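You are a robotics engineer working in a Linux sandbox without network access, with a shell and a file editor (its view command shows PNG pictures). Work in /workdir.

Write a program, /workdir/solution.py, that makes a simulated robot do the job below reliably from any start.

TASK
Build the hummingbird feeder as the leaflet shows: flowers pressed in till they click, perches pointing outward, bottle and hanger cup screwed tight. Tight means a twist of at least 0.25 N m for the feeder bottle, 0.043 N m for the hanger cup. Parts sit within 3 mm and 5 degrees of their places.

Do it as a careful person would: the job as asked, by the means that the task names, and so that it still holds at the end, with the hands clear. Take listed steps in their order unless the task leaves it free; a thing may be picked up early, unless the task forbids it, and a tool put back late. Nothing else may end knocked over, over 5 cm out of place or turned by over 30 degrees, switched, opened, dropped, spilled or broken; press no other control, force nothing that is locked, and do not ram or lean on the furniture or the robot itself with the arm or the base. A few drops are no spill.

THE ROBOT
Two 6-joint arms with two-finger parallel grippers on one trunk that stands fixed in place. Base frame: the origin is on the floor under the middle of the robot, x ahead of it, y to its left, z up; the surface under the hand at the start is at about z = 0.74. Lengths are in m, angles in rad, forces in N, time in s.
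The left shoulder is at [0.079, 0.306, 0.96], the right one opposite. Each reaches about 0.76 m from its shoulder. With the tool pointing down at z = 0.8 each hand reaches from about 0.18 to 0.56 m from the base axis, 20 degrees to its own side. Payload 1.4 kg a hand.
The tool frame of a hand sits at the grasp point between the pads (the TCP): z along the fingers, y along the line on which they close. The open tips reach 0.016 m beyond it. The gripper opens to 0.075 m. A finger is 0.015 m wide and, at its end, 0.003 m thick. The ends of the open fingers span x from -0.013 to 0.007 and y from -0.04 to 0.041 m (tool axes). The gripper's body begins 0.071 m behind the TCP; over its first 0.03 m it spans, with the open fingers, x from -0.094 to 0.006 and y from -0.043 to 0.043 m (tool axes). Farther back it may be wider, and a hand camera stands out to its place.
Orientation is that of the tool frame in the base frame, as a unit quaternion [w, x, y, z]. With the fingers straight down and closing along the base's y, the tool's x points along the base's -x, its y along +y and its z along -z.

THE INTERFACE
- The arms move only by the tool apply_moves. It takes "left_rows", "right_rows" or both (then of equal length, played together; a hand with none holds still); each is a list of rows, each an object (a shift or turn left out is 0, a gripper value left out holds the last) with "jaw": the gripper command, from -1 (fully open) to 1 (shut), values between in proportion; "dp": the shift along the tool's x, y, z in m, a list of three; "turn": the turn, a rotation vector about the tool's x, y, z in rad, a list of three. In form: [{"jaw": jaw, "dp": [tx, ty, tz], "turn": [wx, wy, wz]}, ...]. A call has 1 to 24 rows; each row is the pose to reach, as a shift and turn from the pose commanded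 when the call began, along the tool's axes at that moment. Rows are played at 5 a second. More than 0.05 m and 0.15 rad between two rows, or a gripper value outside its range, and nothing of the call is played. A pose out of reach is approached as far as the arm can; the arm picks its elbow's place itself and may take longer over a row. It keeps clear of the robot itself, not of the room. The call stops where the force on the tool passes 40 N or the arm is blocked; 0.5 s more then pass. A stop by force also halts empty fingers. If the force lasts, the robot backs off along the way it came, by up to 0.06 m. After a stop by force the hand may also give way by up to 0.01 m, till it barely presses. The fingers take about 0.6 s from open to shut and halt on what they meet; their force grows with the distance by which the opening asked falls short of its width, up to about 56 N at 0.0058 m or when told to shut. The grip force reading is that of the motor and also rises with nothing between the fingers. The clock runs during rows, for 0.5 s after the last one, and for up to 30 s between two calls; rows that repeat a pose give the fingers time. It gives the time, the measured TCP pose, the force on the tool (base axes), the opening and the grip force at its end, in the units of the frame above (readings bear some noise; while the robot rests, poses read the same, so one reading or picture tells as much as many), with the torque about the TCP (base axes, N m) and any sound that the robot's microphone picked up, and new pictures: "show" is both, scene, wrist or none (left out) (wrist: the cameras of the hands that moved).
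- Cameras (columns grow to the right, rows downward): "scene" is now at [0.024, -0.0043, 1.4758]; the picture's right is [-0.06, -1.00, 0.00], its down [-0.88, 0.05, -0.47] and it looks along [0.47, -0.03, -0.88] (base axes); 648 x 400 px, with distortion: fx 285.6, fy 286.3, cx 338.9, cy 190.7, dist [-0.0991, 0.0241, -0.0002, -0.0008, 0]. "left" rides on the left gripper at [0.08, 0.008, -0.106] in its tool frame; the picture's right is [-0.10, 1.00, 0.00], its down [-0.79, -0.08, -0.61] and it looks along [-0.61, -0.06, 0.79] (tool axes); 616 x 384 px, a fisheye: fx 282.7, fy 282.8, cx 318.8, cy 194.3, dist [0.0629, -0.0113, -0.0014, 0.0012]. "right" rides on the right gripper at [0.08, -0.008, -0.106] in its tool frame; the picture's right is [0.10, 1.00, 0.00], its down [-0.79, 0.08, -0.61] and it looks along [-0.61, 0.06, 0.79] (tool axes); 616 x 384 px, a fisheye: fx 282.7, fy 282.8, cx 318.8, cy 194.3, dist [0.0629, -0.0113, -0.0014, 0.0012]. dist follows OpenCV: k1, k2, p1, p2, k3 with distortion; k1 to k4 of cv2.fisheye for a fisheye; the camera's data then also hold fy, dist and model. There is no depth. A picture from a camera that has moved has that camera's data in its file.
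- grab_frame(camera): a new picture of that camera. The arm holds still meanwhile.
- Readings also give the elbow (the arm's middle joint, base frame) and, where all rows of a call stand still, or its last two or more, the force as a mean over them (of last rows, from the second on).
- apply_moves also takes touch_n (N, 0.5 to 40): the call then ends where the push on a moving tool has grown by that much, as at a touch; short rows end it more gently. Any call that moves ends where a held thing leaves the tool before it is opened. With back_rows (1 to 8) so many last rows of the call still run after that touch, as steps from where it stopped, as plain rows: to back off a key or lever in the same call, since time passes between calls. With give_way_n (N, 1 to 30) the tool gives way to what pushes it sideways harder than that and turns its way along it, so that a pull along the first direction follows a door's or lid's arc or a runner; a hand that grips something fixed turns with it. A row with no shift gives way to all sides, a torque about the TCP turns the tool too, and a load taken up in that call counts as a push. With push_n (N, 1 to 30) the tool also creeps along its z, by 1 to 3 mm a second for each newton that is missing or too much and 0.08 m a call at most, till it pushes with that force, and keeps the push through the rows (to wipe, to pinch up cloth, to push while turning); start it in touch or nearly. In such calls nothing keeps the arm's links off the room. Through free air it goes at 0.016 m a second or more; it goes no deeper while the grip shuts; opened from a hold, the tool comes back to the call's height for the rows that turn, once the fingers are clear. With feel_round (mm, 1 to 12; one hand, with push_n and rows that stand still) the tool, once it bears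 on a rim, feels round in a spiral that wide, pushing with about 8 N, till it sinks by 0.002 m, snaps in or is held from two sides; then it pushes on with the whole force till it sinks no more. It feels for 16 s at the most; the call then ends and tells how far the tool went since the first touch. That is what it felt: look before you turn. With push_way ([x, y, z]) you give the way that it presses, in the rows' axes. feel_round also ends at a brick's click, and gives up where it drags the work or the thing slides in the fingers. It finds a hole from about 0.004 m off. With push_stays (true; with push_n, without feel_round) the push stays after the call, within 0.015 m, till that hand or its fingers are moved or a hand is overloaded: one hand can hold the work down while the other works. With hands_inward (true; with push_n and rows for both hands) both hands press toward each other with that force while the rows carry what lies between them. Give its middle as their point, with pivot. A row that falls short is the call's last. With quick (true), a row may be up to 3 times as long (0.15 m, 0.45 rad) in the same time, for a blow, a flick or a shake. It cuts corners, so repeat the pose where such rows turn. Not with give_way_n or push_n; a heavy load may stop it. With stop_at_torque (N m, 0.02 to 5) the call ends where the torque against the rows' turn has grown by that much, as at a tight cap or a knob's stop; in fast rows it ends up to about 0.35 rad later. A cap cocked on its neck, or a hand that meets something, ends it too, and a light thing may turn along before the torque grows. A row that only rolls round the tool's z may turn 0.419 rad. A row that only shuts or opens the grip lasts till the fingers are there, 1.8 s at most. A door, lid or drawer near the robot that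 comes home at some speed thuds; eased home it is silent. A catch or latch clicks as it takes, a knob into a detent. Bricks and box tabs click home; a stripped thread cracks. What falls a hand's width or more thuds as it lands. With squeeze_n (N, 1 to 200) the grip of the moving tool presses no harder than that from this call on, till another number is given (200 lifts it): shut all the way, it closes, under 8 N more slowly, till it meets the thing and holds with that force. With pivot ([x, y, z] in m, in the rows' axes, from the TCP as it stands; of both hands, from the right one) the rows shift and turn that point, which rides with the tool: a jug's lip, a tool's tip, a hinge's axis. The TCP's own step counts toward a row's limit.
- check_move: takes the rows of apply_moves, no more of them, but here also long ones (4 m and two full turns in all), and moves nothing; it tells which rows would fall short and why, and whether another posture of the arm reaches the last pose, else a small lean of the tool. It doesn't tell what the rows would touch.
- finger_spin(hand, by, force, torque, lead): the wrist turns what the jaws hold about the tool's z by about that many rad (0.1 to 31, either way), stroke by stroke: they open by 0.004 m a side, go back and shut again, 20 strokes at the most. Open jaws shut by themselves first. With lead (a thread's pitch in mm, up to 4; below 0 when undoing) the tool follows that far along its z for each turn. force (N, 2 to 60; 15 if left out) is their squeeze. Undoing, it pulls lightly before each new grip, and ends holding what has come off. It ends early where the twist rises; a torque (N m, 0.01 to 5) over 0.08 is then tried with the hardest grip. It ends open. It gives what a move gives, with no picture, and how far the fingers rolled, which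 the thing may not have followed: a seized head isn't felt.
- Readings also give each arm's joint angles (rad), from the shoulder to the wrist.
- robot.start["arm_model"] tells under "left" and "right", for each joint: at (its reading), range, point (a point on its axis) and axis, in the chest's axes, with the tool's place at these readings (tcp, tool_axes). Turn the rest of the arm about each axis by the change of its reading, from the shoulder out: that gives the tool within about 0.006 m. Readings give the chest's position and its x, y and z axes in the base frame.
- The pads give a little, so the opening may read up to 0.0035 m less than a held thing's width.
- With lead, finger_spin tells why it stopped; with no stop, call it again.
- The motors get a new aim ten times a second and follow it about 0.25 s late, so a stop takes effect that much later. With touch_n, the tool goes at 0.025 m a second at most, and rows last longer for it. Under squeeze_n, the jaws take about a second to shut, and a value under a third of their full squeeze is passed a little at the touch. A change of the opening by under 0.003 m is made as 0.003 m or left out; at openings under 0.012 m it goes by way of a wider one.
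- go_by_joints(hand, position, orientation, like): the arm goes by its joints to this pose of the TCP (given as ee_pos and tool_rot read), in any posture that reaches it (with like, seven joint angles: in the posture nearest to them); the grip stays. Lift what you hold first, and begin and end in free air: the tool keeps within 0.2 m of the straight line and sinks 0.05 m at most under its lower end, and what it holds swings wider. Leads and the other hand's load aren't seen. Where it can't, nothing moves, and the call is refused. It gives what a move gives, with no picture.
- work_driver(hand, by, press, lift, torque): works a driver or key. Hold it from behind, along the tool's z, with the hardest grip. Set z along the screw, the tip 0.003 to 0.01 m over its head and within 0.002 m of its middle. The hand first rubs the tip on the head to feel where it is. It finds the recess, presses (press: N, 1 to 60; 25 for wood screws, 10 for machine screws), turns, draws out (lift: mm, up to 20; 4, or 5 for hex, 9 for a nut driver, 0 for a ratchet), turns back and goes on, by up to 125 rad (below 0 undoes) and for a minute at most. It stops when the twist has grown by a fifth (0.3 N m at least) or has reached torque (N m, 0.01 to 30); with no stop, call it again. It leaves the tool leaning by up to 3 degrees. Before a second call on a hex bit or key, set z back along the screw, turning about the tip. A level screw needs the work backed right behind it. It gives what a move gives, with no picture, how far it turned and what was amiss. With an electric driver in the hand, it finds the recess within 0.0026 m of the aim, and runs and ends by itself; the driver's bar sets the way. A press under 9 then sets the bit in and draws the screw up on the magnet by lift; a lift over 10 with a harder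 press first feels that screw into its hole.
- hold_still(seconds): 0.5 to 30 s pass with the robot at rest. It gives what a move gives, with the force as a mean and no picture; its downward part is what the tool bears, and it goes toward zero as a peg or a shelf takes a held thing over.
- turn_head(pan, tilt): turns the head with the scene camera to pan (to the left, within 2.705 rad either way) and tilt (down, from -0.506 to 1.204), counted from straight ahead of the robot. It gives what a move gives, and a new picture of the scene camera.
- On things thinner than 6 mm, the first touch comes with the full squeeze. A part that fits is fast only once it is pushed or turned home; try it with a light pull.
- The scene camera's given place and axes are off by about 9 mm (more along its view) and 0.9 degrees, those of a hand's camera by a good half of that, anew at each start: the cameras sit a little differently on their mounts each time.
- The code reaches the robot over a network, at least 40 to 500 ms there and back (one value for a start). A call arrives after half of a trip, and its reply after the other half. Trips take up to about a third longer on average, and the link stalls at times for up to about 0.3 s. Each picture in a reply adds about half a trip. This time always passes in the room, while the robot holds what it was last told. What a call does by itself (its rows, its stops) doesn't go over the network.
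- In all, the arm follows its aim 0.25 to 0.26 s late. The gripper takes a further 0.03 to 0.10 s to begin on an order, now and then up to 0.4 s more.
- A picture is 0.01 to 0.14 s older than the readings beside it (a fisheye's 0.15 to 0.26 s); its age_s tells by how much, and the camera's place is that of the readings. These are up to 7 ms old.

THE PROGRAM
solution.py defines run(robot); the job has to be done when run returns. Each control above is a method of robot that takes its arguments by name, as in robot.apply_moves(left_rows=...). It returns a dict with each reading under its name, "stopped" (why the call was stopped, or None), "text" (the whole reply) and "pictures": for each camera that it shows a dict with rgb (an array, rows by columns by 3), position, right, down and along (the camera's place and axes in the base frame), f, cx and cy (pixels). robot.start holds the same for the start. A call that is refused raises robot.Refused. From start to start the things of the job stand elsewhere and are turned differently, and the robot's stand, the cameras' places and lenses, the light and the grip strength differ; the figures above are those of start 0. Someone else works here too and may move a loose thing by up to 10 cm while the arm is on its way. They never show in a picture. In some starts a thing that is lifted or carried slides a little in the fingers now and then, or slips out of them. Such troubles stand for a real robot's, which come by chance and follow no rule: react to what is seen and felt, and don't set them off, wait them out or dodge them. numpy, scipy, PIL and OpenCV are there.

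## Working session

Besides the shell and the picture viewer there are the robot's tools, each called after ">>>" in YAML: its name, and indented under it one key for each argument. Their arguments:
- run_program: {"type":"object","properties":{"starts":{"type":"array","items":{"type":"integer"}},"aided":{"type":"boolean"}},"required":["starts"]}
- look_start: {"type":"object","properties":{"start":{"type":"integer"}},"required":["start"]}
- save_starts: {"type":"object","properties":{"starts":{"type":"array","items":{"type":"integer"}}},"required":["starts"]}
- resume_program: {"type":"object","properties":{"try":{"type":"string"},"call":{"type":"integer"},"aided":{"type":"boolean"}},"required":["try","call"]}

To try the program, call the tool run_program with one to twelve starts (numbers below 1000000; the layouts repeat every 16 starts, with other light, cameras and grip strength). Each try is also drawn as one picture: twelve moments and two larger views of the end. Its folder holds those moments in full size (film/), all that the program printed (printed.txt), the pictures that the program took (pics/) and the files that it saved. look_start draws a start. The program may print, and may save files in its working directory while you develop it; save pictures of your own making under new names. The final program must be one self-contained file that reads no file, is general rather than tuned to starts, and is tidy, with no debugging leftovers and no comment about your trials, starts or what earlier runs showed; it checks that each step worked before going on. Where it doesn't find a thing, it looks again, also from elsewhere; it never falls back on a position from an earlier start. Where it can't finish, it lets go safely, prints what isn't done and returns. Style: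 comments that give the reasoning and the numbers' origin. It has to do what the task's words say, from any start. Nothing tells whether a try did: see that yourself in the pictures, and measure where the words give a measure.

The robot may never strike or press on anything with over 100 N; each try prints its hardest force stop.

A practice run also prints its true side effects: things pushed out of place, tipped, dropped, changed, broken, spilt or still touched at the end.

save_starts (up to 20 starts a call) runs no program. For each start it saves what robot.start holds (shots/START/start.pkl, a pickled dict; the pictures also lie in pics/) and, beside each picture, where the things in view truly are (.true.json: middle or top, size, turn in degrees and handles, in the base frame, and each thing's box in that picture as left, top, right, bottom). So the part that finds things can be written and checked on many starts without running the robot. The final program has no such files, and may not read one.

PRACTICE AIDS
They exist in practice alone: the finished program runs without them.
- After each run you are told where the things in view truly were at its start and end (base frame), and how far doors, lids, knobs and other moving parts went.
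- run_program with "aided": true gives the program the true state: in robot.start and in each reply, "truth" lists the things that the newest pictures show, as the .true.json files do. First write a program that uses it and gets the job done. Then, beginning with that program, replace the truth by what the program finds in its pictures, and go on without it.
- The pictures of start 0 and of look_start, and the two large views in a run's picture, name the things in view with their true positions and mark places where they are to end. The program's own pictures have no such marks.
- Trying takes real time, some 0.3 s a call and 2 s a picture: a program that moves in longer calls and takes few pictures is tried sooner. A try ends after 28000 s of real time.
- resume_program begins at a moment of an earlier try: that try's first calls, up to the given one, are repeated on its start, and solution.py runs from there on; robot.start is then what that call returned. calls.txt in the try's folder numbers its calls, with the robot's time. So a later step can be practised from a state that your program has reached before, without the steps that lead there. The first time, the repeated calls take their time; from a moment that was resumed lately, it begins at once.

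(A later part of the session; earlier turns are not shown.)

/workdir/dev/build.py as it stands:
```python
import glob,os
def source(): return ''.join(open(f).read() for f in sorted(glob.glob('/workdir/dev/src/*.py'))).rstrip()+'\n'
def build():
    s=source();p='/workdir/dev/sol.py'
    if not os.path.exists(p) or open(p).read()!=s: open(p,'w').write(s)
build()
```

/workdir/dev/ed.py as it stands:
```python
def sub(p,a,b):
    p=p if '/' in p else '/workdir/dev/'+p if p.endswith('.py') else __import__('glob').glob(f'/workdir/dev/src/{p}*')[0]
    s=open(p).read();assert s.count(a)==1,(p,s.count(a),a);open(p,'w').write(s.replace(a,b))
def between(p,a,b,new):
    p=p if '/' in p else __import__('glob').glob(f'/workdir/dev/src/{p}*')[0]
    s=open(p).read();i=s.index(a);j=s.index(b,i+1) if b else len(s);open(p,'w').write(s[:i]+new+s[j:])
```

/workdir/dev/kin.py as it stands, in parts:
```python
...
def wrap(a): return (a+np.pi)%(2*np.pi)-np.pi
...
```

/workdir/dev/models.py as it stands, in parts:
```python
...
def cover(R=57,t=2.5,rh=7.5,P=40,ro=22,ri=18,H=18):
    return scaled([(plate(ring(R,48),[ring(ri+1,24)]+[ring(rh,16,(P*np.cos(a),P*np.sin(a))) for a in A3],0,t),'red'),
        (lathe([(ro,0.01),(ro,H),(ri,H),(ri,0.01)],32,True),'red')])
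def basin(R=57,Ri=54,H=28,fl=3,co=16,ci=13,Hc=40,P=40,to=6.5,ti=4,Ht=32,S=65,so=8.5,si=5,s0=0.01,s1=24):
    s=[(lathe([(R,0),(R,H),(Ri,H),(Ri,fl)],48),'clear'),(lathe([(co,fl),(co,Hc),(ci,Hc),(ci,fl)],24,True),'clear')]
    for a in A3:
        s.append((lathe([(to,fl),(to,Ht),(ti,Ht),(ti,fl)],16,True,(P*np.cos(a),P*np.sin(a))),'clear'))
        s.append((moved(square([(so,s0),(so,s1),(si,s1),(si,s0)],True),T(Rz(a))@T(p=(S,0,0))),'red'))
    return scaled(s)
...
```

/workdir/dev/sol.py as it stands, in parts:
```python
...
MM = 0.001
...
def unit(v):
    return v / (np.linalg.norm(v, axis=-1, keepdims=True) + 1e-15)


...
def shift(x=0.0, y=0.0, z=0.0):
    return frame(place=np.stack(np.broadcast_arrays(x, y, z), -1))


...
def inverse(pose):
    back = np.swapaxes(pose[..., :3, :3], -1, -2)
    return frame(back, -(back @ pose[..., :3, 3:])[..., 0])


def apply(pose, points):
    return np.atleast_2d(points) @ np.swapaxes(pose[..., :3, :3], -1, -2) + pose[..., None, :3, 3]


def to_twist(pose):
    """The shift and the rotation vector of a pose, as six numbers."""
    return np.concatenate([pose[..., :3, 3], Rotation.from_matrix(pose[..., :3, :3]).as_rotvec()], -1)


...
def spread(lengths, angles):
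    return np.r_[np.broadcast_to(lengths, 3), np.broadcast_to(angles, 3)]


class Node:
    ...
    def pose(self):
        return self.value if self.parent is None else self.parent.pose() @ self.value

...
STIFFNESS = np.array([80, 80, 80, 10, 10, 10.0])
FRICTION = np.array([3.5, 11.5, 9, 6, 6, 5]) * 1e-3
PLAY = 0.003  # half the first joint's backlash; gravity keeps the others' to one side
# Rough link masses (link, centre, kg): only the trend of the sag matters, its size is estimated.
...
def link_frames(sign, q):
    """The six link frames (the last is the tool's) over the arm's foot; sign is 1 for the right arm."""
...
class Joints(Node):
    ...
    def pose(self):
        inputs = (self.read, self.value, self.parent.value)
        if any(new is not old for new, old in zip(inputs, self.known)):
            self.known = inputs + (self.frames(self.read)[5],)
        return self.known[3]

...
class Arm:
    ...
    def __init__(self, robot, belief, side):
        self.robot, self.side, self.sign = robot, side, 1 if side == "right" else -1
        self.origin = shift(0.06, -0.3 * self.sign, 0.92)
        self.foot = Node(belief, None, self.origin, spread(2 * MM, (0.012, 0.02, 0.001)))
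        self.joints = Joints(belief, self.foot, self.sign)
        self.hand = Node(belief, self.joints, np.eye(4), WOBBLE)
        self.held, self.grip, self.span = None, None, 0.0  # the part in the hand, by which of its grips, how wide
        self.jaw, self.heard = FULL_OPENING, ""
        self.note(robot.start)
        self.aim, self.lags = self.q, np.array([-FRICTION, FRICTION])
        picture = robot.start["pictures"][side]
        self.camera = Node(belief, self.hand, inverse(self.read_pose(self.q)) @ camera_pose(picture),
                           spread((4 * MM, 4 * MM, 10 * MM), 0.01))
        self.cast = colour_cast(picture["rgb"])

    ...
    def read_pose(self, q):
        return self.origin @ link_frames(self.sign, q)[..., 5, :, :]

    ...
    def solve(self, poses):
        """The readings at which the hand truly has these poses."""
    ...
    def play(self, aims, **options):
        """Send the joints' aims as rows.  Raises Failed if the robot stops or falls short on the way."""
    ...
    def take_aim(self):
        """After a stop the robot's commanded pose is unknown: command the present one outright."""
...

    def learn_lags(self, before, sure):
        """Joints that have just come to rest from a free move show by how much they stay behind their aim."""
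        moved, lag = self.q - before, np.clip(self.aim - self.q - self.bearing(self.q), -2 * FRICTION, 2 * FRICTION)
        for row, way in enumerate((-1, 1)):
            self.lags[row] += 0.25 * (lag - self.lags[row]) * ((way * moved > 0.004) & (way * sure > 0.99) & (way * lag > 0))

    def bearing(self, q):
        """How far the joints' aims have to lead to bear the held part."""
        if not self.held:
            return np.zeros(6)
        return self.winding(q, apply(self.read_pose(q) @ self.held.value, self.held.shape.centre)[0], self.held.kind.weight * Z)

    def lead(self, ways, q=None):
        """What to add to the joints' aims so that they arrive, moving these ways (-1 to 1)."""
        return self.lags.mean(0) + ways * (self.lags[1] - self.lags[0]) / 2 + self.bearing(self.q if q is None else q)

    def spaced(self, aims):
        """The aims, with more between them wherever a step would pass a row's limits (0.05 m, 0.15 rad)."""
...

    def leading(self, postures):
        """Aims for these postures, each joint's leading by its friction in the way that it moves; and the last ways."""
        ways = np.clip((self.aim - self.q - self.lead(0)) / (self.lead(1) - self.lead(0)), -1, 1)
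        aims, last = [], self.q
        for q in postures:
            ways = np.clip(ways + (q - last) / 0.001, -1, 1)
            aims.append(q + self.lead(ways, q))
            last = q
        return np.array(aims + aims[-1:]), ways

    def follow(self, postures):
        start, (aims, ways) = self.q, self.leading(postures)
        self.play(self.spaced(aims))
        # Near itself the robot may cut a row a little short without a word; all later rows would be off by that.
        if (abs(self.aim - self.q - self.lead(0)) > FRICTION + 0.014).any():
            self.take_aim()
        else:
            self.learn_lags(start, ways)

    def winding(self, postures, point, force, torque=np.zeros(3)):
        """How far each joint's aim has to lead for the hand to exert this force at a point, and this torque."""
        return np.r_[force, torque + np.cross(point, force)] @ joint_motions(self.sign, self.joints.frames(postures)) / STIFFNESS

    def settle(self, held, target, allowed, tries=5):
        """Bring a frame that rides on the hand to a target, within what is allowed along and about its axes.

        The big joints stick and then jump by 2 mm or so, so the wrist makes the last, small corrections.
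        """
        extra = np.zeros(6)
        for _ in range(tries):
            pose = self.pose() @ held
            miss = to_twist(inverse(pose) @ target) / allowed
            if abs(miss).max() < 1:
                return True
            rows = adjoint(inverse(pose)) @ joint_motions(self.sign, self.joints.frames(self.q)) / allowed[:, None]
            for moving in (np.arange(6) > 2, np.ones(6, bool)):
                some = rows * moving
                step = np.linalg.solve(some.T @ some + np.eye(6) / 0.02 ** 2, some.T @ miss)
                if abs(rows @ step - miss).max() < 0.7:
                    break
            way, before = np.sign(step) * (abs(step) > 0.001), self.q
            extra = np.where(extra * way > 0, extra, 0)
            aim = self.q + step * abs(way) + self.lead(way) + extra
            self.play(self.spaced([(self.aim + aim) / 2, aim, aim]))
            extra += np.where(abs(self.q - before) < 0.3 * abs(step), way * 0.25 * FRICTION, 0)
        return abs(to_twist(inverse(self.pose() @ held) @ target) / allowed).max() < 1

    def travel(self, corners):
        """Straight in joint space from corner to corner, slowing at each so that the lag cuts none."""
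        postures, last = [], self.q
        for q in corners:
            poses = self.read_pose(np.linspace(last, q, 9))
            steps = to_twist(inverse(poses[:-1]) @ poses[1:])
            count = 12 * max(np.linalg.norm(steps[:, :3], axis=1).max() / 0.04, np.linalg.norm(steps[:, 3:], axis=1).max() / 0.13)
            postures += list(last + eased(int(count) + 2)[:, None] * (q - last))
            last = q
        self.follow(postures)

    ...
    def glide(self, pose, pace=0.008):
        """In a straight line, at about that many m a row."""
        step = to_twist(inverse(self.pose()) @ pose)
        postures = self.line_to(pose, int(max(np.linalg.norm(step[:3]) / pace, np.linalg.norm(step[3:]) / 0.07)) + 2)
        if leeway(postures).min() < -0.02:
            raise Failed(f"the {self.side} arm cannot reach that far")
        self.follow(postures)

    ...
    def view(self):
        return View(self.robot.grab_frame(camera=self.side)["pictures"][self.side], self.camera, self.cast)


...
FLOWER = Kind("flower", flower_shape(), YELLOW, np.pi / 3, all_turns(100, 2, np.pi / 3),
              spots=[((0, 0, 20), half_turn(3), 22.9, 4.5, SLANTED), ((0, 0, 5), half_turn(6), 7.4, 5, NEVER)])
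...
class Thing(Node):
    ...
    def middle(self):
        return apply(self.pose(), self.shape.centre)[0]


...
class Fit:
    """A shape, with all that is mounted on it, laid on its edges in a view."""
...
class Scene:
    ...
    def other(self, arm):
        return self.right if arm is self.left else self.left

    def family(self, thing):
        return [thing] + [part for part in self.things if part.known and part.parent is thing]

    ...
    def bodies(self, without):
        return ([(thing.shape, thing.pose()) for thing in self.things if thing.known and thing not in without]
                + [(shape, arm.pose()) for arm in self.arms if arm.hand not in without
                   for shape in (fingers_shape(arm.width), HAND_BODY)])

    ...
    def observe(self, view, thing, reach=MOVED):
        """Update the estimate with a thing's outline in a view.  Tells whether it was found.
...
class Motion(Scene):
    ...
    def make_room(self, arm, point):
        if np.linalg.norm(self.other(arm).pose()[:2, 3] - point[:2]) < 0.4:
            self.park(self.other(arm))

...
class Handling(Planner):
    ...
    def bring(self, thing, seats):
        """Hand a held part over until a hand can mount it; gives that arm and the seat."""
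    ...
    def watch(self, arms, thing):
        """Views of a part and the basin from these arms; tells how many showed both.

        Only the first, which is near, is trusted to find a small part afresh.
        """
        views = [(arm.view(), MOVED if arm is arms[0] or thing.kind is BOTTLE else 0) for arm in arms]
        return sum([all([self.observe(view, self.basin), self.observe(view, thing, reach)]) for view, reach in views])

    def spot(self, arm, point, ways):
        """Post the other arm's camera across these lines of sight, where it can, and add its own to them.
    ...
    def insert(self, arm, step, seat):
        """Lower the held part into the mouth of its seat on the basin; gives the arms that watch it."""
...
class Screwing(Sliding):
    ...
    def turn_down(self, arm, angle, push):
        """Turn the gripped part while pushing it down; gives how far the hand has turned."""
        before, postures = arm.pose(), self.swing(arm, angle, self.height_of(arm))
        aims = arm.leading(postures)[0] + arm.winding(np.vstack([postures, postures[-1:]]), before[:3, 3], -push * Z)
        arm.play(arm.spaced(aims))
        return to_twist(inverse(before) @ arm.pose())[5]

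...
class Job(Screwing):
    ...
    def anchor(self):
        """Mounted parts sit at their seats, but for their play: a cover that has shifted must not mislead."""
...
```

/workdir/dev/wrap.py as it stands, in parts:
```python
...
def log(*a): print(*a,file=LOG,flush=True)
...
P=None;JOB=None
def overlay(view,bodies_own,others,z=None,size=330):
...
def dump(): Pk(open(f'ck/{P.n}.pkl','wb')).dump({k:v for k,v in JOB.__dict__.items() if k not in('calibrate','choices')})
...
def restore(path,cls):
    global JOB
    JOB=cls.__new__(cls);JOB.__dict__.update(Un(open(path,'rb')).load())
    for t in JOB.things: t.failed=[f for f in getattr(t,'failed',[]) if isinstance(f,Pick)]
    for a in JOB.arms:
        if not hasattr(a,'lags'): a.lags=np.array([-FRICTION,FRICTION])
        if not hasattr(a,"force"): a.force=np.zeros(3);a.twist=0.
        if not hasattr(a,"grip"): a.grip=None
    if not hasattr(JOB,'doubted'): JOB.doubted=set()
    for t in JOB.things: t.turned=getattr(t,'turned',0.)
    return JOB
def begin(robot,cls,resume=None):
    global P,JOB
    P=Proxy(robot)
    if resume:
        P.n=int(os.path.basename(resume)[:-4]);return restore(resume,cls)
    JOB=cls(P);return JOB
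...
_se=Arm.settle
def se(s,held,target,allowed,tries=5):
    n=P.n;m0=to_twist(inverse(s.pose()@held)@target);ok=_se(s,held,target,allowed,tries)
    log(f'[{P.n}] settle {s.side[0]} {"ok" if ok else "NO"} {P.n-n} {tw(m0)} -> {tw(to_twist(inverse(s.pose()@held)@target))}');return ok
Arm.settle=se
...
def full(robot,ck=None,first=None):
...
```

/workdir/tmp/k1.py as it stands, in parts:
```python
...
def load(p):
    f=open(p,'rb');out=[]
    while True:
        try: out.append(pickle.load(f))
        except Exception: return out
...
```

View /workdir/tmp/a.png

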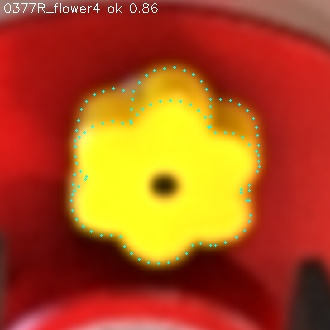

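```bash
cd /workdir; cat >> dev/exp2.py <<'EOF'
def truth(P,name,near):
    c=[np.array(t['centre']) for t in P.last.get('truth',[]) if name in t['name']]
    return min(c,key=lambda p:np.linalg.norm(p-near)) if c else np.full(3,np.nan)
def bias(robot,ck,steps,n):
    job=begin(robot,Job,ck);P=wrap.P
    thing=(job.left.held or job.right.held)
    arm,seat=job.bring(thing,np.concatenate([s.seats for s in steps]))
    step=min(steps,key=lambda s:np.linalg.norm(s.seats[0,:3,3]-seat[:3,3]));mouth=step.mouth
    job.anchor()
    at=lambda h,a=np.eye(4): job.basin.pose()@seat@a@shift(z=h)
    rel=lambda: '(%.1f %.1f %.1f)'%tuple((inverse(at(mouth))@thing.pose())[:3,3]*1e3)
    job.make_room(arm,job.basin.middle())
    job.go(arm,arm.solve((at(mouth+0.018)@inverse(thing.value))[None])[0])
    job.watch([arm],thing);V=[];ways=[unit(at(mouth)[:3,3]-arm.camera.pose()[:3,3])]
    def snap(a,tag):
        v=a.view();job.observe(v,job.basin)
        fam=job.family(job.basin)
        V.append(dict(tag=tag,own=a is arm,view=v,pose=thing.pose(),basin=job.basin.pose(),hand=arm.pose(),bodies=job.bodies([thing]),cover=job.cover.pose(),
             tf=truth(P,thing.kind.name,thing.middle()),tc=truth(P,'cover',job.cover.middle())));v.camera=None
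        print(tag,a.side,rel(),'true-belief part',(V[-1]['tf']-thing.middle())*1e3,'cover',(V[-1]['tc']-job.cover.middle())*1e3,'true z',V[-1]['tf'][2])
    for k in range(n):
        job.spot(arm,at(mouth+0.01)[:3,3],ways)
        arm.glide(at(mouth+0.006)@inverse(thing.value),0.005)
        snap(arm,'hover');snap(job.other(arm),'hover')
        a=shift(3.5*MM*np.cos(2.4*k+1),3.5*MM*np.sin(2.4*k+1))
        arm.glide(at(mouth+0.004,a)@inverse(thing.value),0.005)
        arm.glide(at(mouth-0.005,a)@inverse(thing.value),0.003)
        snap(arm,'land');snap(job.other(arm),'land')
        arm.glide(shift(z=mouth+0.006-(inverse(at(0))@thing.pose())[2,3])@arm.pose(),0.005)
    pickle.dump(V,open('V.pkl','wb'))
EOF
cat > solution.py <<'EOF'
import sys; sys.path.insert(0,'/workdir/dev')
from exp2 import *
def run(robot):
    bias(robot,'/workdir/runs/037_start49/ck/290.pkl',FLOWER_STEPS[:2],3)
EOF
```

```text
(no output)
```

>>> resume_program:
  try: "037_start49"
  call: 290
  aided: true

```text
start 49: the program ran to its end; ended at 486 s after 33 calls; force stops 0; side effects: hb flower1 is still touched; picture: runs/045_start49/film.png
truly, at the start (base frame, m): feeder basin middle [0.469, -0.022, 0.76], turned 91.0 degrees; feeder cover middle [0.338, 0.165, 0.749], turned 26.0 degrees; feeder perch middle [0.54, -0.304, 0.754], turned -51.0 degrees; feeder perch middle [0.364, -0.39, 0.747], turned 105.0 degrees; feeder perch middle [0.495, -0.446, 0.754], turned -161.0 degrees; feeder flower middle [0.485, 0.329, 0.752], turned 28.0 degrees; feeder flower middle [0.302, 0.035, 0.752], turned -11.0 degrees; feeder flower middle [0.458, 0.178, 0.752], turned 105.0 degrees; feeder bottle middle [0.495, -0.15, 0.768], turned -173.0 degrees; hanger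 cup middle [0.391, -0.426, 0.767], turned 53.0 degrees; bottle rack middle [0.358, -0.231, 0.755], turned -103.0 degrees; perch board middle [0.505, -0.33, 0.755], turned -90.0 degrees; flower board middle [0.512, 0.223, 0.752], turned -101.0 degrees; water filter leaflet middle [0.681, -0.29, 0.873], turned 90.0 degrees; feeder leaflet middle [0.688, 0.159, 0.873], turned -90.0 degrees
truly, at the end (base frame, m): feeder basin middle [0.468, -0.021, 0.76], turned 90.0 degrees; feeder cover middle [0.459, -0.021, 0.775], turned -150.0 degrees; feeder perch middle [0.364, -0.39, 0.747], turned 105.0 degrees; feeder perch middle [0.495, -0.446, 0.754], turned -161.0 degrees; feeder flower middle [0.485, 0.329, 0.752], turned 28.0 degrees; feeder flower middle [0.439, 0.014, 0.79], turned -151.0 degrees; feeder flower middle [0.439, -0.055, 0.772], turned 92.0 degrees; feeder bottle middle [0.495, -0.15, 0.768], turned -173.0 degrees; hanger cup middle [0.391, -0.426, 0.767], turned 53.0 degrees; flower board middle [0.512, 0.223, 0.752], turned -101.0 degrees; feeder leaflet middle [0.688, 0.159, 0.873], turned -90.0 degrees; bottle rack middle [0.358, -0.231, 0.755], turned -103.0 degrees; perch board middle [0.505, -0.33, 0.755], turned -90.0 degrees; water filter leaflet middle [0.681, -0.29, 0.873], turned 90.0 degrees; filter base middle [0.865, -0.07, 0.765], turned 90.0 degrees
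hover right (-0.5 3.1 7.5) true-belief part [  1.827 -11.164   1.927] cover [  1.958 -12.49   -1.282] true z 0.795
hover left (-0.5 3.1 7.6) true-belief part [  1.778 -11.266   1.836] cover [  1.905 -12.609  -1.374] true z 0.795
land right (1.1 4.1 -2.2) true-belief part [  1.087 -11.145   1.715] cover [  1.762 -12.448  -1.209] true z 0.785
land left (1.1 4.1 -2.2) true-belief part [  1.129 -11.201   1.662] cover [  1.8   -12.513  -1.261] true z 0.785
hover right (-2.0 -1.5 3.5) true-belief part [  0.96  -11.779   0.938] cover [  1.793 -12.514  -1.285] true z 0.79
hover left (-2.0 -1.5 3.6) true-belief part [  0.844 -11.806   0.899] cover [  1.671 -12.568  -1.333] true z 0.79
land right (-2.1 -0.4 -2.0) true-belief part [  1.246 -11.855   1.535] cover [  1.736 -12.627  -1.202] true z 0.785
land left (-2.1 -0.4 -1.9) true-belief part [  1.277 -11.889   1.5  ] cover [  1.764 -12.672  -1.248] true z 0.785
hover right (-0.1 0.6 6.8) true-belief part [  1.251 -11.947   0.758] cover [  1.787 -12.682  -1.239] true z 0.793
hover left (-0.1 0.6 6.8) true-belief part [  1.249 -11.875   0.721] cover [  1.782 -12.614  -1.281] true z 0.793
land right (1.6 -1.5 -5.1) true-belief part [  1.418 -11.838   0.656] cover [  1.802 -12.57   -1.21 ] true z 0.781
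land left (1.6 -1.5 -5.1) true-belief part [  1.436 -11.842   0.667] cover [  1.816 -12.575  -1.204] true z 0.781
```

```bash
cd /workdir/tmp/m; cat > ../v1.py <<'EOF'
import sys,pickle; sys.path.insert(0,'/workdir/dev')
from wrap import *
V=pickle.load(open('/workdir/runs/045_start49/V.pkl','rb'));ims=[]
for d in V:
    v=d['view'];sh=FLOWER.shape;p=d['pose']
    los=unit(p[:3,3]-v.pose[:3,3])
    f=Fit(v,[(sh,np.eye(4))],d['bodies'],p,np.diag(spread(5*MM,0.1)**2),(6,5,4,3,2,2,2,2))
    dm=apply(f.pose,sh.centre)[0]-apply(p,sh.centre)[0]
    print(d['tag'],d['own'],'sup %.2f'%f.support,'mid',dm*1e3,'los %.1f'%(dm@los*1e3),'tip',(f.pose[:3,3]-p[:3,3])*1e3,'rot',np.degrees(to_twist(inverse(p)@f.pose)[3:]),'d %.0f'%(np.linalg.norm(p[:3,3]-v.pose[:3,3])*1e3),los)
    if not d['own'] or len(ims)==0: ims.append(overlay(v,[(sh,f.pose)],d['bodies'],size=380))
cv2.imwrite('/workdir/tmp/a.png',np.vstack([np.hstack(ims[:4:1][:3]),np.hstack(ims[4:7])]))
EOF
OMP_NUM_THREADS=1 python ../v1.py
```

```text
hover True sup 0.74 mid [ 0.427 -0.921 -1.363] los 1.7 tip [-0.093 -1.46  -1.343] rot [-2.612  2.551 -1.371] d 165 [ 0.297 -0.401 -0.867]
hover False sup 0.00 mid [0. 0. 0.] los 0.0 tip [0. 0. 0.] rot [0. 0. 0.] d 570 [ 0.481 -0.709 -0.515]
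land True sup 0.71 mid [-0.292  0.164  0.971] los -1.0 tip [-0.469 -0.354  0.98 ] rot [-2.528  0.86  -1.975] d 165 [ 0.298 -0.401 -0.866]
land False sup 0.00 mid [0. 0. 0.] los 0.0 tip [0. 0. 0.] rot [0. 0. 0.] d 575 [ 0.479 -0.701 -0.528]
hover True sup 0.71 mid [-0.493  0.268  0.318] los -0.5 tip [-0.922  0.594  0.332] rot [ 1.589  2.097 -2.025] d 165 [ 0.288 -0.409 -0.866]
hover False sup 0.70 mid [-0.669 -0.531  2.003] los -0.3 tip [-0.497 -0.531  2.003] rot [-0.007 -0.836 -0.388] d 324 [ 0.058 -0.932 -0.357]
land True sup 0.68 mid [-1.092  0.632  1.594] los -2.0 tip [-1.956  1.     1.625] rot [ 1.745  4.238 -2.932] d 165 [ 0.3   -0.402 -0.865]
land False sup 0.56 mid [-0.735 -2.361 -0.666] los 2.4 tip [-1.25  -0.85  -0.553] rot [7.452 2.336 1.372] d 325 [ 0.057 -0.926 -0.373]
hover True sup 0.70 mid [-0.215 -0.163 -0.484] los 0.4 tip [-0.942 -0.078 -0.463] rot [ 0.43   3.545 -1.617] d 165 [ 0.297 -0.4   -0.867]
hover False sup 0.74 mid [-0.908 -1.807  1.032] los 1.0 tip [-0.842 -2.346  1.042] rot [-2.634 -0.283 -0.341] d 321 [ 0.015 -0.869 -0.495]
land True sup 0.76 mid [ 0.34  -0.83  -0.514] los 0.9 tip [ 0.309 -1.429 -0.5  ] rot [-2.92   0.175 -0.943] d 165 [ 0.289 -0.402 -0.869]
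land False sup 0.63 mid [-1.009 -0.622  0.837] los 0.1 tip [-1.03  -0.581  0.838] rot [ 0.199  0.101 -1.081] d 329 [ 0.02  -0.854 -0.519]
```

View /workdir/tmp/a.png

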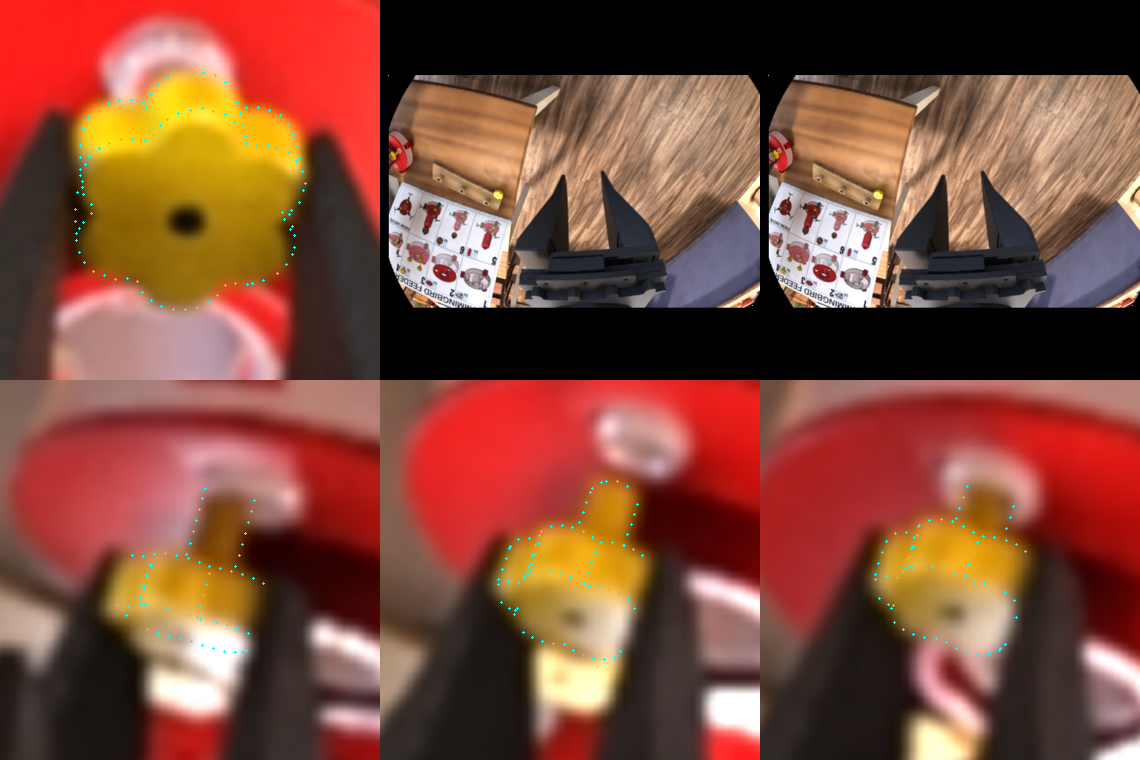

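```bash
cd /workdir/runs; grep -h -E ">grasp .* flower" 037_*/log.txt | cut -c1-120; echo; for r in 037_start48 037_start49 037_start51 037_start52 037_start54; do echo == $r;  grep -E ">insert|<watch|<press|CHECKPOINT mounted" $r/log.txt | awk '/>insert/{p=($0 ~ /19.5/); if(p) printf "\nseat "} p&&/<watch/{z=$8; f=$NF; printf "%s%s ",z,(f>1.8?"*":"")} p&&/<press/{printf "P%s ",$(NF-2)} /mounted/{p=0}'; echo; done
```

```text
[267] >grasp left flower4 (566.4 315.5 8.3 | yaw 135.5 tilt 1.2) k122 w23 at [-1.333  2.309 29.949] z [ 0.129 -0.224 -0.
[360] >grasp right flower4 (494.1 -25.1 22.4 | yaw -35.2 tilt 1.0) k118 w23 at [ 1.333 -2.309 29.949] z [-0.129  0.224 -
[379] >grasp left flower8 (528.9 55.6 -1.2 | yaw -7.2 tilt 1.2) k71 w23 at [-1.333 -2.309 29.949] z [ 0.129  0.224 -0.96
[405] >grasp left flower8 (528.8 55.0 -1.2 | yaw 172.3 tilt 0.4) k74 w23 at [ 1.333  2.309 29.949] z [-0.129 -0.224 -0.9
[428] >grasp left flower8 (528.6 55.4 -1.2 | yaw 172.5 tilt 0.4) k29 w23 at [ 5.15  0.   28.92] z [-0.5    0.    -0.866]
[623] >grasp left flower8 (347.9 111.0 2.5 | yaw 50.4 tilt 57.3) k20 w23 at [-5.15  0.   28.92] z [ 0.5    0.    -0.866]
[667] >grasp left flower6 (582.5 166.9 0.6 | yaw -178.1 tilt 0.4) k29 w23 at [ 5.15  0.   28.92] z [-0.5    0.    -0.866
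[199] >grasp left flower8 (454.1 189.9 -0.5 | yaw 135.7 tilt 0.1) k121 w23 at [ 0.  -0.  30.3] z [-0.  0. -1.] open 39 t
[273] >grasp right flower4 (299.8 42.5 -2.1 | yaw 140.5 tilt 3.2) k121 w23 at [ 0.  -0.  30.3] z [-0.  0. -1.] open 39 t
[377] >grasp left flower6 (476.7 342.1 0.7 | yaw 180.0 tilt 0.8) k75 w23 at [ 1.333  2.309 29.949] z [-0.129 -0.224 -0.9
[201] >grasp left flower4 (435.1 196.6 -0.5 | yaw -93.8 tilt 0.4) k68 w23 at [-2.575 -4.46  28.92 ] z [ 0.25   0.433 -0.
[243] >grasp left flower8 (503.0 292.8 0.4 | yaw 1.3 tilt 0.2) k68 w23 at [-2.575 -4.46  28.92 ] z [ 0.25   0.433 -0.866
[290] >grasp left flower6 (520.5 202.4 0.3 | yaw 126.3 tilt 0.6) k125 w23 at [-2.575  4.46  28.92 ] z [ 0.25  -0.433 -0.
[190] >grasp left flower8 (584.7 297.9 -0.5 | yaw 1.4 tilt 0.0) k22 w23 at [-2.666  0.    29.949] z [ 0.259  0.    -0.96
[241] >grasp left flower4 (607.8 230.8 7.9 | yaw 118.3 tilt 0.8) k122 w23 at [-1.333  2.309 29.949] z [ 0.129 -0.224 -0.
[366] >grasp left flower6 (660.6 276.1 0.3 | yaw 152.9 tilt 0.4) k79 w23 at [ 3.642  6.307 27.283] z [-0.354 -0.612 -0.7
[470] >grasp right flower6 (493.0 -59.2 21.7 | yaw 94.8 tilt 7.6) k75 w23 at [ 1.333  2.309 29.949] z [-0.129 -0.224 -0.
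[235] >grasp right flower8 (439.4 10.7 0.3 | yaw 166.5 tilt 0.2) k121 w23 at [ 0.  -0.  30.3] z [-0.  0. -1.] open 39 ti

== 037_start48

seat 39.1 35.5 31.0 38.1 42.9 35.3 24.2 P6.4] P12.3] P18.2] P3.2] P1.4] P1.9] 22.5 P6.4] 20.2 
seat 31.8 35.9 34.7 40.0 34.0 36.2 31.8* 39.8 37.3 34.3 31.0* 38.9 37.6 36.0 31.1* 37.4 34.2 31.2* 33.9 34.6 30.5* 
seat 37.2 35.3 21.0 P8.2] P12.4] 20.7 
seat 34.4 30.8 17.6* 17.9 
== 037_start49

seat 38.6 35.3 28.8* 39.4 37.5 37.2 24.3 P3.6] P12.4] 20.2 
seat 36.3 35.7 30.0* 40.3 40.1 34.0 30.2* 37.8 38.5 36.3 21.3 P6.0] P12.3] 19.9 
seat 32.1 38.8 31.4 49.1 32.0 32.1 38.1 35.8 22.7 P5.7] 19.5 
== 037_start51

seat 40.4 33.6 20.6 P6.9] P11.0] 20.7 
seat 37.5 34.5 22.6 P5.7] P10.5] P16.6] P20.8] 20.8 
seat 38.2 45.9 20.2 P5.7] P11.4] 19.7 
== 037_start52

seat 36.1 35.7 36.8 34.4 22.0 P8.2] P12.1] 19.9 
seat 39.2 35.0 35.2 45.3 39.4 38.8 20.1* P7.2] 19.9 
seat 37.0 34.2 27.9 40.6 41.0 33.2 23.2 P6.6] P-0.1] P-0.3] P-0.5] P0.8] P-1.3] 21.9 
seat 38.2 34.4 20.4 P7.2] 19.3 
== 037_start54

seat 39.4 34.4 20.3 P7.3] 19.7 
```

```bash
cd /workdir/tmp/m; cat > ../k3.py <<'EOF'
import pickle,numpy as np
np.set_printoptions(precision=1,suppress=True,linewidth=200)
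S=pickle.load(open('/workdir/tmp/S.pkl','rb'))
for seq in S:
    out=[]
    for lo,hi in((.002,.03),(.03,9)):
        R=[]
        for j in range(6):
            L={1:[],-1:[]}
            for d in seq:
                if d['free'] and lo<abs(d['dq'][j])<hi:
                    dA=np.diff(d['A'][:,j]);nz=dA[abs(dA)>2e-4]
                    if len(nz) and np.sign(nz[-1])==np.sign(d['dq'][j]): L[int(np.sign(d['dq'][j]))].append(d['aims'][-1][j]-d['q'][j])
            R.append([np.median(L[s])*1e3 if len(L[s])>3 else np.nan for s in(1,-1)])
        R=np.array(R);out+=[(R[:,0]-R[:,1])/2,R.mean(1)]
    print(len(seq),'small F',out[0],'mean',out[1],'| big F',out[2],'mean',out[3])
EOF
python ../k3.py
```

```text
397 small F [ 2.9 14.3  4.2  3.5  6.3  3.5] mean [ 0.1 -1.8 -1.8 -1.  -0.1  0.6] | big F [ 4.7 12.7  8.5  6.2  8.3  5.7] mean [-0.2 -0.1  0.4 -1.2 -0.2 -1. ]
163 small F [2.8 nan 4.8 4.1 5.6 4.9] mean [ 0.4  nan -3.1  0.4 -0.2  0.9] | big F [ 4.6 11.8  8.4  8.5  8.1  6. ] mean [-0.2  0.8 -3.4 -0.6 -0.4 -2.2]
320 small F [ 1.8 13.7  0.7  1.1  5.9  2.6] mean [ 1.3 -3.5  0.6 -2.1 -0.7  2.8] | big F [ 3.7 11.1  7.   4.8  8.   6.4] mean [-0.1 -1.9  0.3 -0.  -0.3  1.2]
259 small F [ 2.7 13.8  5.1  4.7  6.5  3.6] mean [-1.2  0.2 -4.2  0.3  0.8 -0.4] | big F [ 4.1 11.2  7.8  5.6  9.1  6.4] mean [-1.5  0.  -2.8  1.   0.1 -0.9]
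7 small F [nan nan nan nan nan nan] mean [nan nan nan nan nan nan] | big F [nan nan nan nan nan nan] mean [nan nan nan nan nan nan]
14 small F [nan nan nan nan nan nan] mean [nan nan nan nan nan nan] | big F [4.9 nan nan 4.5 8.8 6.4] mean [-0.9  nan  nan -0.2  0.4 -1.1]
153 small F [ 3.3 12.9  3.9  5.7  6.9  4.3] mean [-0.8 -0.5 -0.4  0.2 -1.1 -0.4] | big F [ 4.  12.2  8.2  6.5  9.7  5.8] mean [-0.7  0.  -1.9  0.9 -1.8 -0.9]
237 small F [ 2.9 14.4  5.2  4.3  4.6  3.7] mean [ 1.5 -0.1 -3.1 -0.5 -0.9  0.9] | big F [ 5.  13.9  9.2  6.5  5.9  6. ] mean [ 0.2  1.1 -0.9 -0.8  0.3  0.6]
379 small F [ 4.3 11.5  6.2  4.1  5.   4.5] mean [ 0.3  1.2 -1.2 -1.5  0.5 -0.7] | big F [ 5.6 12.2  7.3  5.8  7.5  5.9] mean [ 0.   0.1 -2.   0.5  0.  -0.2]
186 small F [ 4.  13.1  6.7  7.   5.7  5.8] mean [ 0.5 -0.8 -0.9 -3.7 -0.6  1.8] | big F [ 5.6 11.6  6.7  6.2  7.2  6.3] mean [ 0.3 -2.4 -0.6 -0.9 -0.8  0.5]
22 small F [nan nan nan nan nan nan] mean [nan nan nan nan nan nan] | big F [ 3.7 10.2  6.8  5.4  8.6  5.8] mean [ 2.   2.7 -1.2 -0.5  0.4  0.6]
103 small F [ 0.8 13.9  2.1  3.3  5.6  3. ] mean [-2.6  0.9 -4.   1.6  0.  -0.3] | big F [ 5.1 11.6  8.1  6.1  8.   5.8] mean [ 0.6  1.6 -3.3  0.9  0.9  0.1]
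```

```bash
cd /workdir/dev; cp -r src /workdir/tmp/src_before_ctx9; cat > /workdir/tmp/e1.py <<'EOF'
import sys; sys.path.insert(0,'/workdir/dev')
from ed import *
sub('50','FRICTION = np.array([3.5, 11.5, 9, 6, 6, 5]) * 1e-3','FRICTION = np.array([3.7, 13, 6.5, 5, 7, 5]) * 1e-3')
sub('50','self.aim, self.lags = self.q, np.array([-FRICTION, FRICTION])','self.aim = self.q')
between('50','    def learn_lags','    def bearing','')
sub('50','return self.lags.mean(0) + ways * (self.lags[1] - self.lags[0]) / 2 + self.bearing(self.q if q is None else q)','return ways * FRICTION + self.bearing(self.q if q is None else q)')
between('50','    def leading','    def winding','''    def leading(self, postures):
        """Aims for these postures, each joint's leading by its friction in the way that it moves."""
        ways = np.clip((self.aim - self.q - self.lead(0)) / FRICTION, -1, 1)
        aims, last = [], self.q
        for q in postures:
            ways = np.clip(ways + (q - last) / 0.001, -1, 1)
            aims.append(q + self.lead(ways, q))
            last = q
        return np.array(aims + aims[-1:])

    def follow(self, postures):
        self.play(self.spaced(self.leading(postures)))
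        # Near itself the robot may cut a row a little short without a word; all later rows would be off by that.
        lag = self.aim - self.q - self.lead(0)
        miss = to_twist(inverse(self.read_pose(self.q)) @ self.read_pose(self.q + lag - np.clip(lag, -2 * FRICTION, 2 * FRICTION)))
        if (abs(miss) > spread(5 * MM, 0.03)).any():
            self.take_aim()

''')
sub('88','arm.leading(postures)[0] + arm.winding','arm.leading(postures) + arm.winding')
sub('50','''        The big joints stick and then jump by 2 mm or so, so the wrist makes the last, small corrections.
        """
        extra = np.zeros(6)
''','''        The big joints stick and then jump by 2 mm or so, so the wrist makes the last, small corrections.
        Each move lands about 0.7 mm off by chance, so more tries only help by luck.
        """
''')
between('50','            way, before = np.sign(step)','    def travel','''            way = np.sign(step) * (abs(step) > 0.001)
            aim = self.q + step * abs(way) + self.lead(way * SHORT_MOVE)
            self.play(self.spaced([(self.aim + aim) / 2, aim, aim]))

''')
sub('50','''            if abs(miss).max() < 1:
                return True
''','''            if abs(miss).max() < 1:
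                return
''')
sub('50','PLAY = 0.003','SHORT_MOVE = np.array([0.8, 1.05, 0.7, 0.85, 0.85, 0.75])  # the share of that which shows in moves of a millimetre or two\nPLAY = 0.003')
sub('50','def settle(self, held, target, allowed, tries=5):','def settle(self, held, target, allowed, tries=4):')
sub('wrap.py','def se(s,held,target,allowed,tries=5):','def se(s,held,target,allowed,tries=4):')
sub('wrap.py','''log(f'[{P.n}] settle {s.side[0]} {"ok" if ok else "NO"} {P.n-n}''','''ok=abs(to_twist(inverse(s.pose()@held)@target)/allowed).max()<1
    log(f'[{P.n}] settle {s.side[0]} {"ok" if ok else "NO"} {P.n-n}''')
sub('wrap.py',"        if not hasattr(a,'lags'): a.lags=np.array([-FRICTION,FRICTION])\n","")
EOF
python /workdir/tmp/e1.py; cat t7.py lay.py; cat /workdir/tmp/w1.py; sed -n '/^\[43[0-9]\]/,/^\[47[01]\]/p' ../runs/037_start52/log.txt | grep -v "obs . basin ok" | cut -c1-170 | head -50
```

```text
from wrap import *
import wrap,glob,types
wrap.P=types.SimpleNamespace(n=0,t=0)
def why(job,th):
    g=th.kind.grips;print(nm(th),ps(th.pose()),'mid',th.middle())
    for arm in job.arms:
        poses=th.pose()@g.poses
        Q=arm.solve(np.concatenate([along(poses,[0,.012,BACK]),(shift(z=LIFT)@poses)[:,None]],1));lw=leeway(Q).min(-1);out=[]
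        for k in np.flatnonzero(lw>-.0):
            op=min(g.widths[k]+.009,.075);c,r=arm_spheres(arm.joints.frames(Q[k]),op)
            cl=job.clearance(c,r,[th],.02).min();rf=from_refusal(arm,Q[k],op).min(-1)
            out.append((min(rf,cl),rf,cl,lw[k],k))
        for _,rf,cl,l,k in sorted(out,reverse=True)[:4]: print('  ',arm.side,'deck %.0f clear %.1f lee %.2f'%(rf*1e3,cl*1e3,l),gr(th,k),'tool z',poses[k][:3,2],'x',poses[k][:3,0])
if __name__=='__main__':
  for f in sys.argv[1:]:
    job=restore(f,Job);job.wary=.008;print(f,'edge',job.edge)
    for th in job.things[1:10]:
        if th.parent is None and th.known:
            n=[len(job.all_picks([th],l*DEG)) for l in (0,5,-5)]
            print(nm(th),n,end='; ')
            if not sum(n): print();why(job,th)
    print()
import json,cv2,numpy as np
for s in range(16):
    t=json.load(open(f'shots/{s}/pics/000_scene.true.json'))['things']
    o=[]
    for x in t:
        n=x['name'].replace('feeder ','').replace('hanger ','')
        if n in('basin','cover','perch','flower','bottle','cup'): o.append(f"{n[:3]}({x['centre'][0]:.2f},{x['centre'][1]:.2f},z{(x['centre'][2]-.74)*1e3:.0f},y{x['yaw']:.0f},t{x['tilt']})")
        elif n=='bottle rack': o.append(f"rack({x['centre'][0]:.2f},{x['centre'][1]:.2f})")
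    print(s,' '.join(o))
import sys; sys.path.insert(0,'/workdir/dev')
from t7 import *
for f,steps,idx in (('/workdir/runs/037_start48/ck/969.pkl',PERCH_STEPS[1:2],7),('/workdir/runs/037_start49/ck/937.pkl',CUP_STEPS,3)):
    job=restore(f,Job);th=job.things[idx]
    goals=job.goals(th,np.concatenate([s.seats for s in steps]))
    for a in job.arms:
        g=goals[a];print(a.side,np.isfinite(g).sum(),[(gr(th,k),round(g[k],1)) for k in np.argsort(g)[:3] if np.isfinite(g[k])])
    for p in job.all_picks([th])[:12]:
        t=time.time();print(p.arm.side,gr(th,p.index),round(p.cost,1),[job.onward(p.arm,th,p.grip,p.width,goals,d)[:2] for d in (1,2)],'%.1f'%(time.time()-t))
[430] settle l NO 3 [-0.3 -0.1 -2.7 mm -0.1 0.0 0.1 deg] -> [1.0 -0.6 0.6 mm -0.2 -0.5 0.2 deg]
[433] settle l ok 3 [1.0 -0.6 -1.4 mm -0.2 -0.5 0.2 deg] -> [-0.1 -0.1 -0.8 mm -0.1 -0.2 0.2 deg]
[434] settle l ok 1 [-0.1 -0.1 -2.8 mm -0.1 -0.2 0.2 deg] -> [-0.3 0.1 -0.8 mm -0.2 -0.1 0.0 deg]
[437] settle l NO 3 [-0.3 0.1 -2.8 mm -0.2 -0.1 0.0 deg] -> [0.7 1.6 -1.9 mm 0.2 -0.3 -0.1 deg]
[440] settle l ok 3 [0.7 1.6 -3.9 mm 0.2 -0.3 -0.1 deg] -> [-0.2 0.3 0.4 mm 0.0 -0.1 0.1 deg]
[443] settle l NO 3 [-0.2 0.3 -1.6 mm 0.0 -0.1 0.1 deg] -> [-0.3 0.5 -1.0 mm 0.1 -0.0 -0.0 deg]
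[445] obs L flower6 ok sup 0.49 0.45 0.46 0.65 0.47 0.43 0.38 0.49 0.50 0.50 0.40 0.72 0.36 0.65 n 23 rel [5.3 0.8 0.2 mm 0.3 -0.9 -3.9 deg] own 5.4 0.4s
[445] obs R flower6 NO sup 0.00 n 1 rel [0.0 0.0 0.0 mm 0.0 0.0 0.0 deg] own 0.0 0.0s
[445] <watch 1/2 in base (-12.1 -32.8 23.2 | yaw -3.8 tilt 0.9) sd [1.1 2.0 0.4 mm 1.6 0.6 1.2 deg] F -0.3
[446] <press [-0. -0. -8.] z 48.4 F [1.4, 0.1, 6.6] w 23.8
[447] apply_moves: stopped in row 5 (left hand): the arm was blocked; the commanded pose is now the measured one
[447] >take_aim left lag [  1.  88.  57. 218. -55.   2.] F [ 0.9 -1.  -0.4]
[448] FAILED the left arm stopped: stopped in row 5 (left hand): the arm was blocked; the commanded pose is now the measured one
[448] <press [ -0.  -0. -13.] z 52.0 F [-0.1, 0.8, -0.1] w 23.8
[449] apply_moves: stopped in row 6 (left hand): the arm was blocked; the commanded pose is now the measured one
[449] >take_aim left lag [  3. 120.  69. 284. -65.   4.] F [ 0.9  0.8 -0.1]
[450] FAILED the left arm stopped: stopped in row 6 (left hand): the arm was blocked; the commanded pose is now the measured one
[450] <press [ -0.  -0. -18.] z 50.0 F [-0.6, 0.3, -0.3] w 23.8
[451] apply_moves: stopped in row 8 (left hand): the arm was blocked; the commanded pose is now the measured one
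[451] >take_aim left lag [  2. 156.  82. 385. -84.   2.] F [-0.5  0.6  1.6]
[452] FAILED the left arm stopped: stopped in row 8 (left hand): the arm was blocked; the commanded pose is now the measured one
[452] <press [ -0.  -0. -23.] z 49.6 F [-0.5, 0.0, -0.5] w 23.8
[454] apply_moves: stopped in row 8 (left hand): the arm was blocked; the commanded pose is now the measured one
[454] >take_aim left lag [   3.  190.  102.  476. -104.   -4.] F [0.1 0.9 0.3]
[455] FAILED the left arm stopped: stopped in row 8 (left hand): the arm was blocked; the commanded pose is now the measured one
[455] <press [ -0.  -0. -28.] z 49.4 F [0.2, 0.0, 0.8] w 23.5
[457] apply_moves: stopped in row 9 (left hand): the arm was blocked; the commanded pose is now the measured one
[457] >take_aim left lag [   4.  245.  110.  597. -126.    6.] F [-3.   2.5  5.1]
[458] FAILED the left arm stopped: stopped in row 9 (left hand): the arm was blocked; the commanded pose is now the measured one
[458] <press [ -0.  -0. -35.] z 48.2 F [0.6, -0.4, -1.3] w 23.5
[463] obs L flower6 ok sup 0.38 0.45 0.42 0.57 0.58 0.40 0.34 0.62 0.57 0.34 0.34 0.49 0.58 0.53 n 35 rel [-3.5 4.4 -0.8 mm 5.3 -1.2 -1.2 deg] own 5.7 0.4s
[463] obs R flower6 NO sup 0.32 n 66 rel [0.0 0.0 0.0 mm 0.0 0.0 0.0 deg] own 0.0 0.0s
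[463] <watch 1/2 in base (-15.5 -28.0 21.9 | yaw -6.4 tilt 7.8) sd [0.3 0.4 0.1 mm 0.8 0.6 1.4 deg] F -0.3
[463] in_place flower 3 aside 8.1 height 2.4 angle 7.8
[463] FAILED the flower is not on its seat
```

```bash
cd /workdir/tmp/m; cat > ../b1.py <<'EOF'
import sys,pickle,glob,re; sys.path.insert(0,'/workdir/dev')
import build
from sol import *
np.set_printoptions(precision=0,suppress=True,linewidth=200)
def load(p):
    f=open(p,'rb');out=[]
    while True:
        try: out.append(pickle.load(f))
        except Exception: return out
R=[]
for r in sorted(glob.glob('/workdir/runs/0[23]*/fr.pkl')):
    L=open(r.replace('fr.pkl','log.txt')).read()
    bl={int(a):int(b) for a,b in re.findall(r'\[(\d+)\] apply_moves: stopped in row (\d+).*blocked',L)}
    for d in load(r):
        sg=1 if d['side']=='right' else -1;k=bl.get(d['n'],len(d['aims']))
        def lag(a):
            t=to_twist(inverse(link_frames(sg,d['q'])[5])@link_frames(sg,a)[5]);return np.linalg.norm(t[:3])*1e3,np.linalg.norm(t[3:])*1e3
        l=lag(d['aims'][min(k,len(d['aims']))-1])
        if l[0]>65 or l[1]>240 or d['n'] in bl: R.append((l,r[14:25],d['n'],'BLOCKED row %d/%d prev %.0f %.0f'%(k,len(d['aims']),*lag(d['aims'][max(k-2,0)])) if d['n'] in bl else '',(d['aims'][min(k,len(d['aims']))-1]-d['q'])*1e3,d['F']))
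for l,*x in sorted(R,key=lambda e:e[0])[::1]:
    if x[2] or l[0]>85 or l[1]>330: print('%.0f mm %.0f mrad'%l,*x)
EOF
OMP_NUM_THREADS=1 python ../b1.py | cut -c1-170 | head -50
```

```text
85 mm 185 mrad 027_start11 1012  [  17.  140.   93. -120. -109.  -91.] [-1.0, 1.0, 29.2]
87 mm 192 mrad 027_start11 1014  [  16.  144.   90. -118. -124.  -85.] [0.4, 0.2, 30.8]
89 mm 222 mrad 027_start11 1015  [  15.  138.   99.  -97. -139.  -99.] [-1.1, 0.1, 29.7]
94 mm 256 mrad 037_start51 379  [  0.  92.  47. 117.   7.   0.] [0.1, 0.0, 11.4]
109 mm 303 mrad 037_start48 340  [  1. 114.  57.  68. 185.   4.] [1.6, -0.4, 18.2]
110 mm 310 mrad 037_start51 285  [ -0. 114.  66. 128. -38.   1.] [0.9, -0.5, 16.6]
121 mm 366 mrad 037_start52 448  [  2.  87.  57. 218. -55.  -0.] [-0.1, 0.8, -0.1]
138 mm 393 mrad 037_start51 286  [  3. 146.  81. 165. -39.   1.] [0.7, 0.5, 20.8]
147 mm 410 mrad 037_start48 342  [  4. 159.  75.  94. 246.   5.] [1.7, 1.0, 3.2]
157 mm 475 mrad 037_start52 450  [  4. 120.  69. 283. -65.   3.] [-0.6, 0.3, -0.3]
170 mm 482 mrad 037_start48 345  [  2. 187.  80. 121. 287.   3.] [-0.2, 0.2, 1.4]
202 mm 623 mrad 037_start52 452  [  3. 156.  86. 376. -84.  -0.] [-0.5, 0.0, -0.5]
211 mm 601 mrad 037_start48 348  [  4. 227. 115. 142. 358.   4.] [0.2, 1.0, 1.9]
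244 mm 769 mrad 037_start52 455  [   4.  190.  104.  466. -103.   -6.] [0.2, 0.0, 0.8]
298 mm 962 mrad 037_start52 458  [   4.  239.  125.  591. -127.    5.] [0.6, -0.4, -1.3]
```

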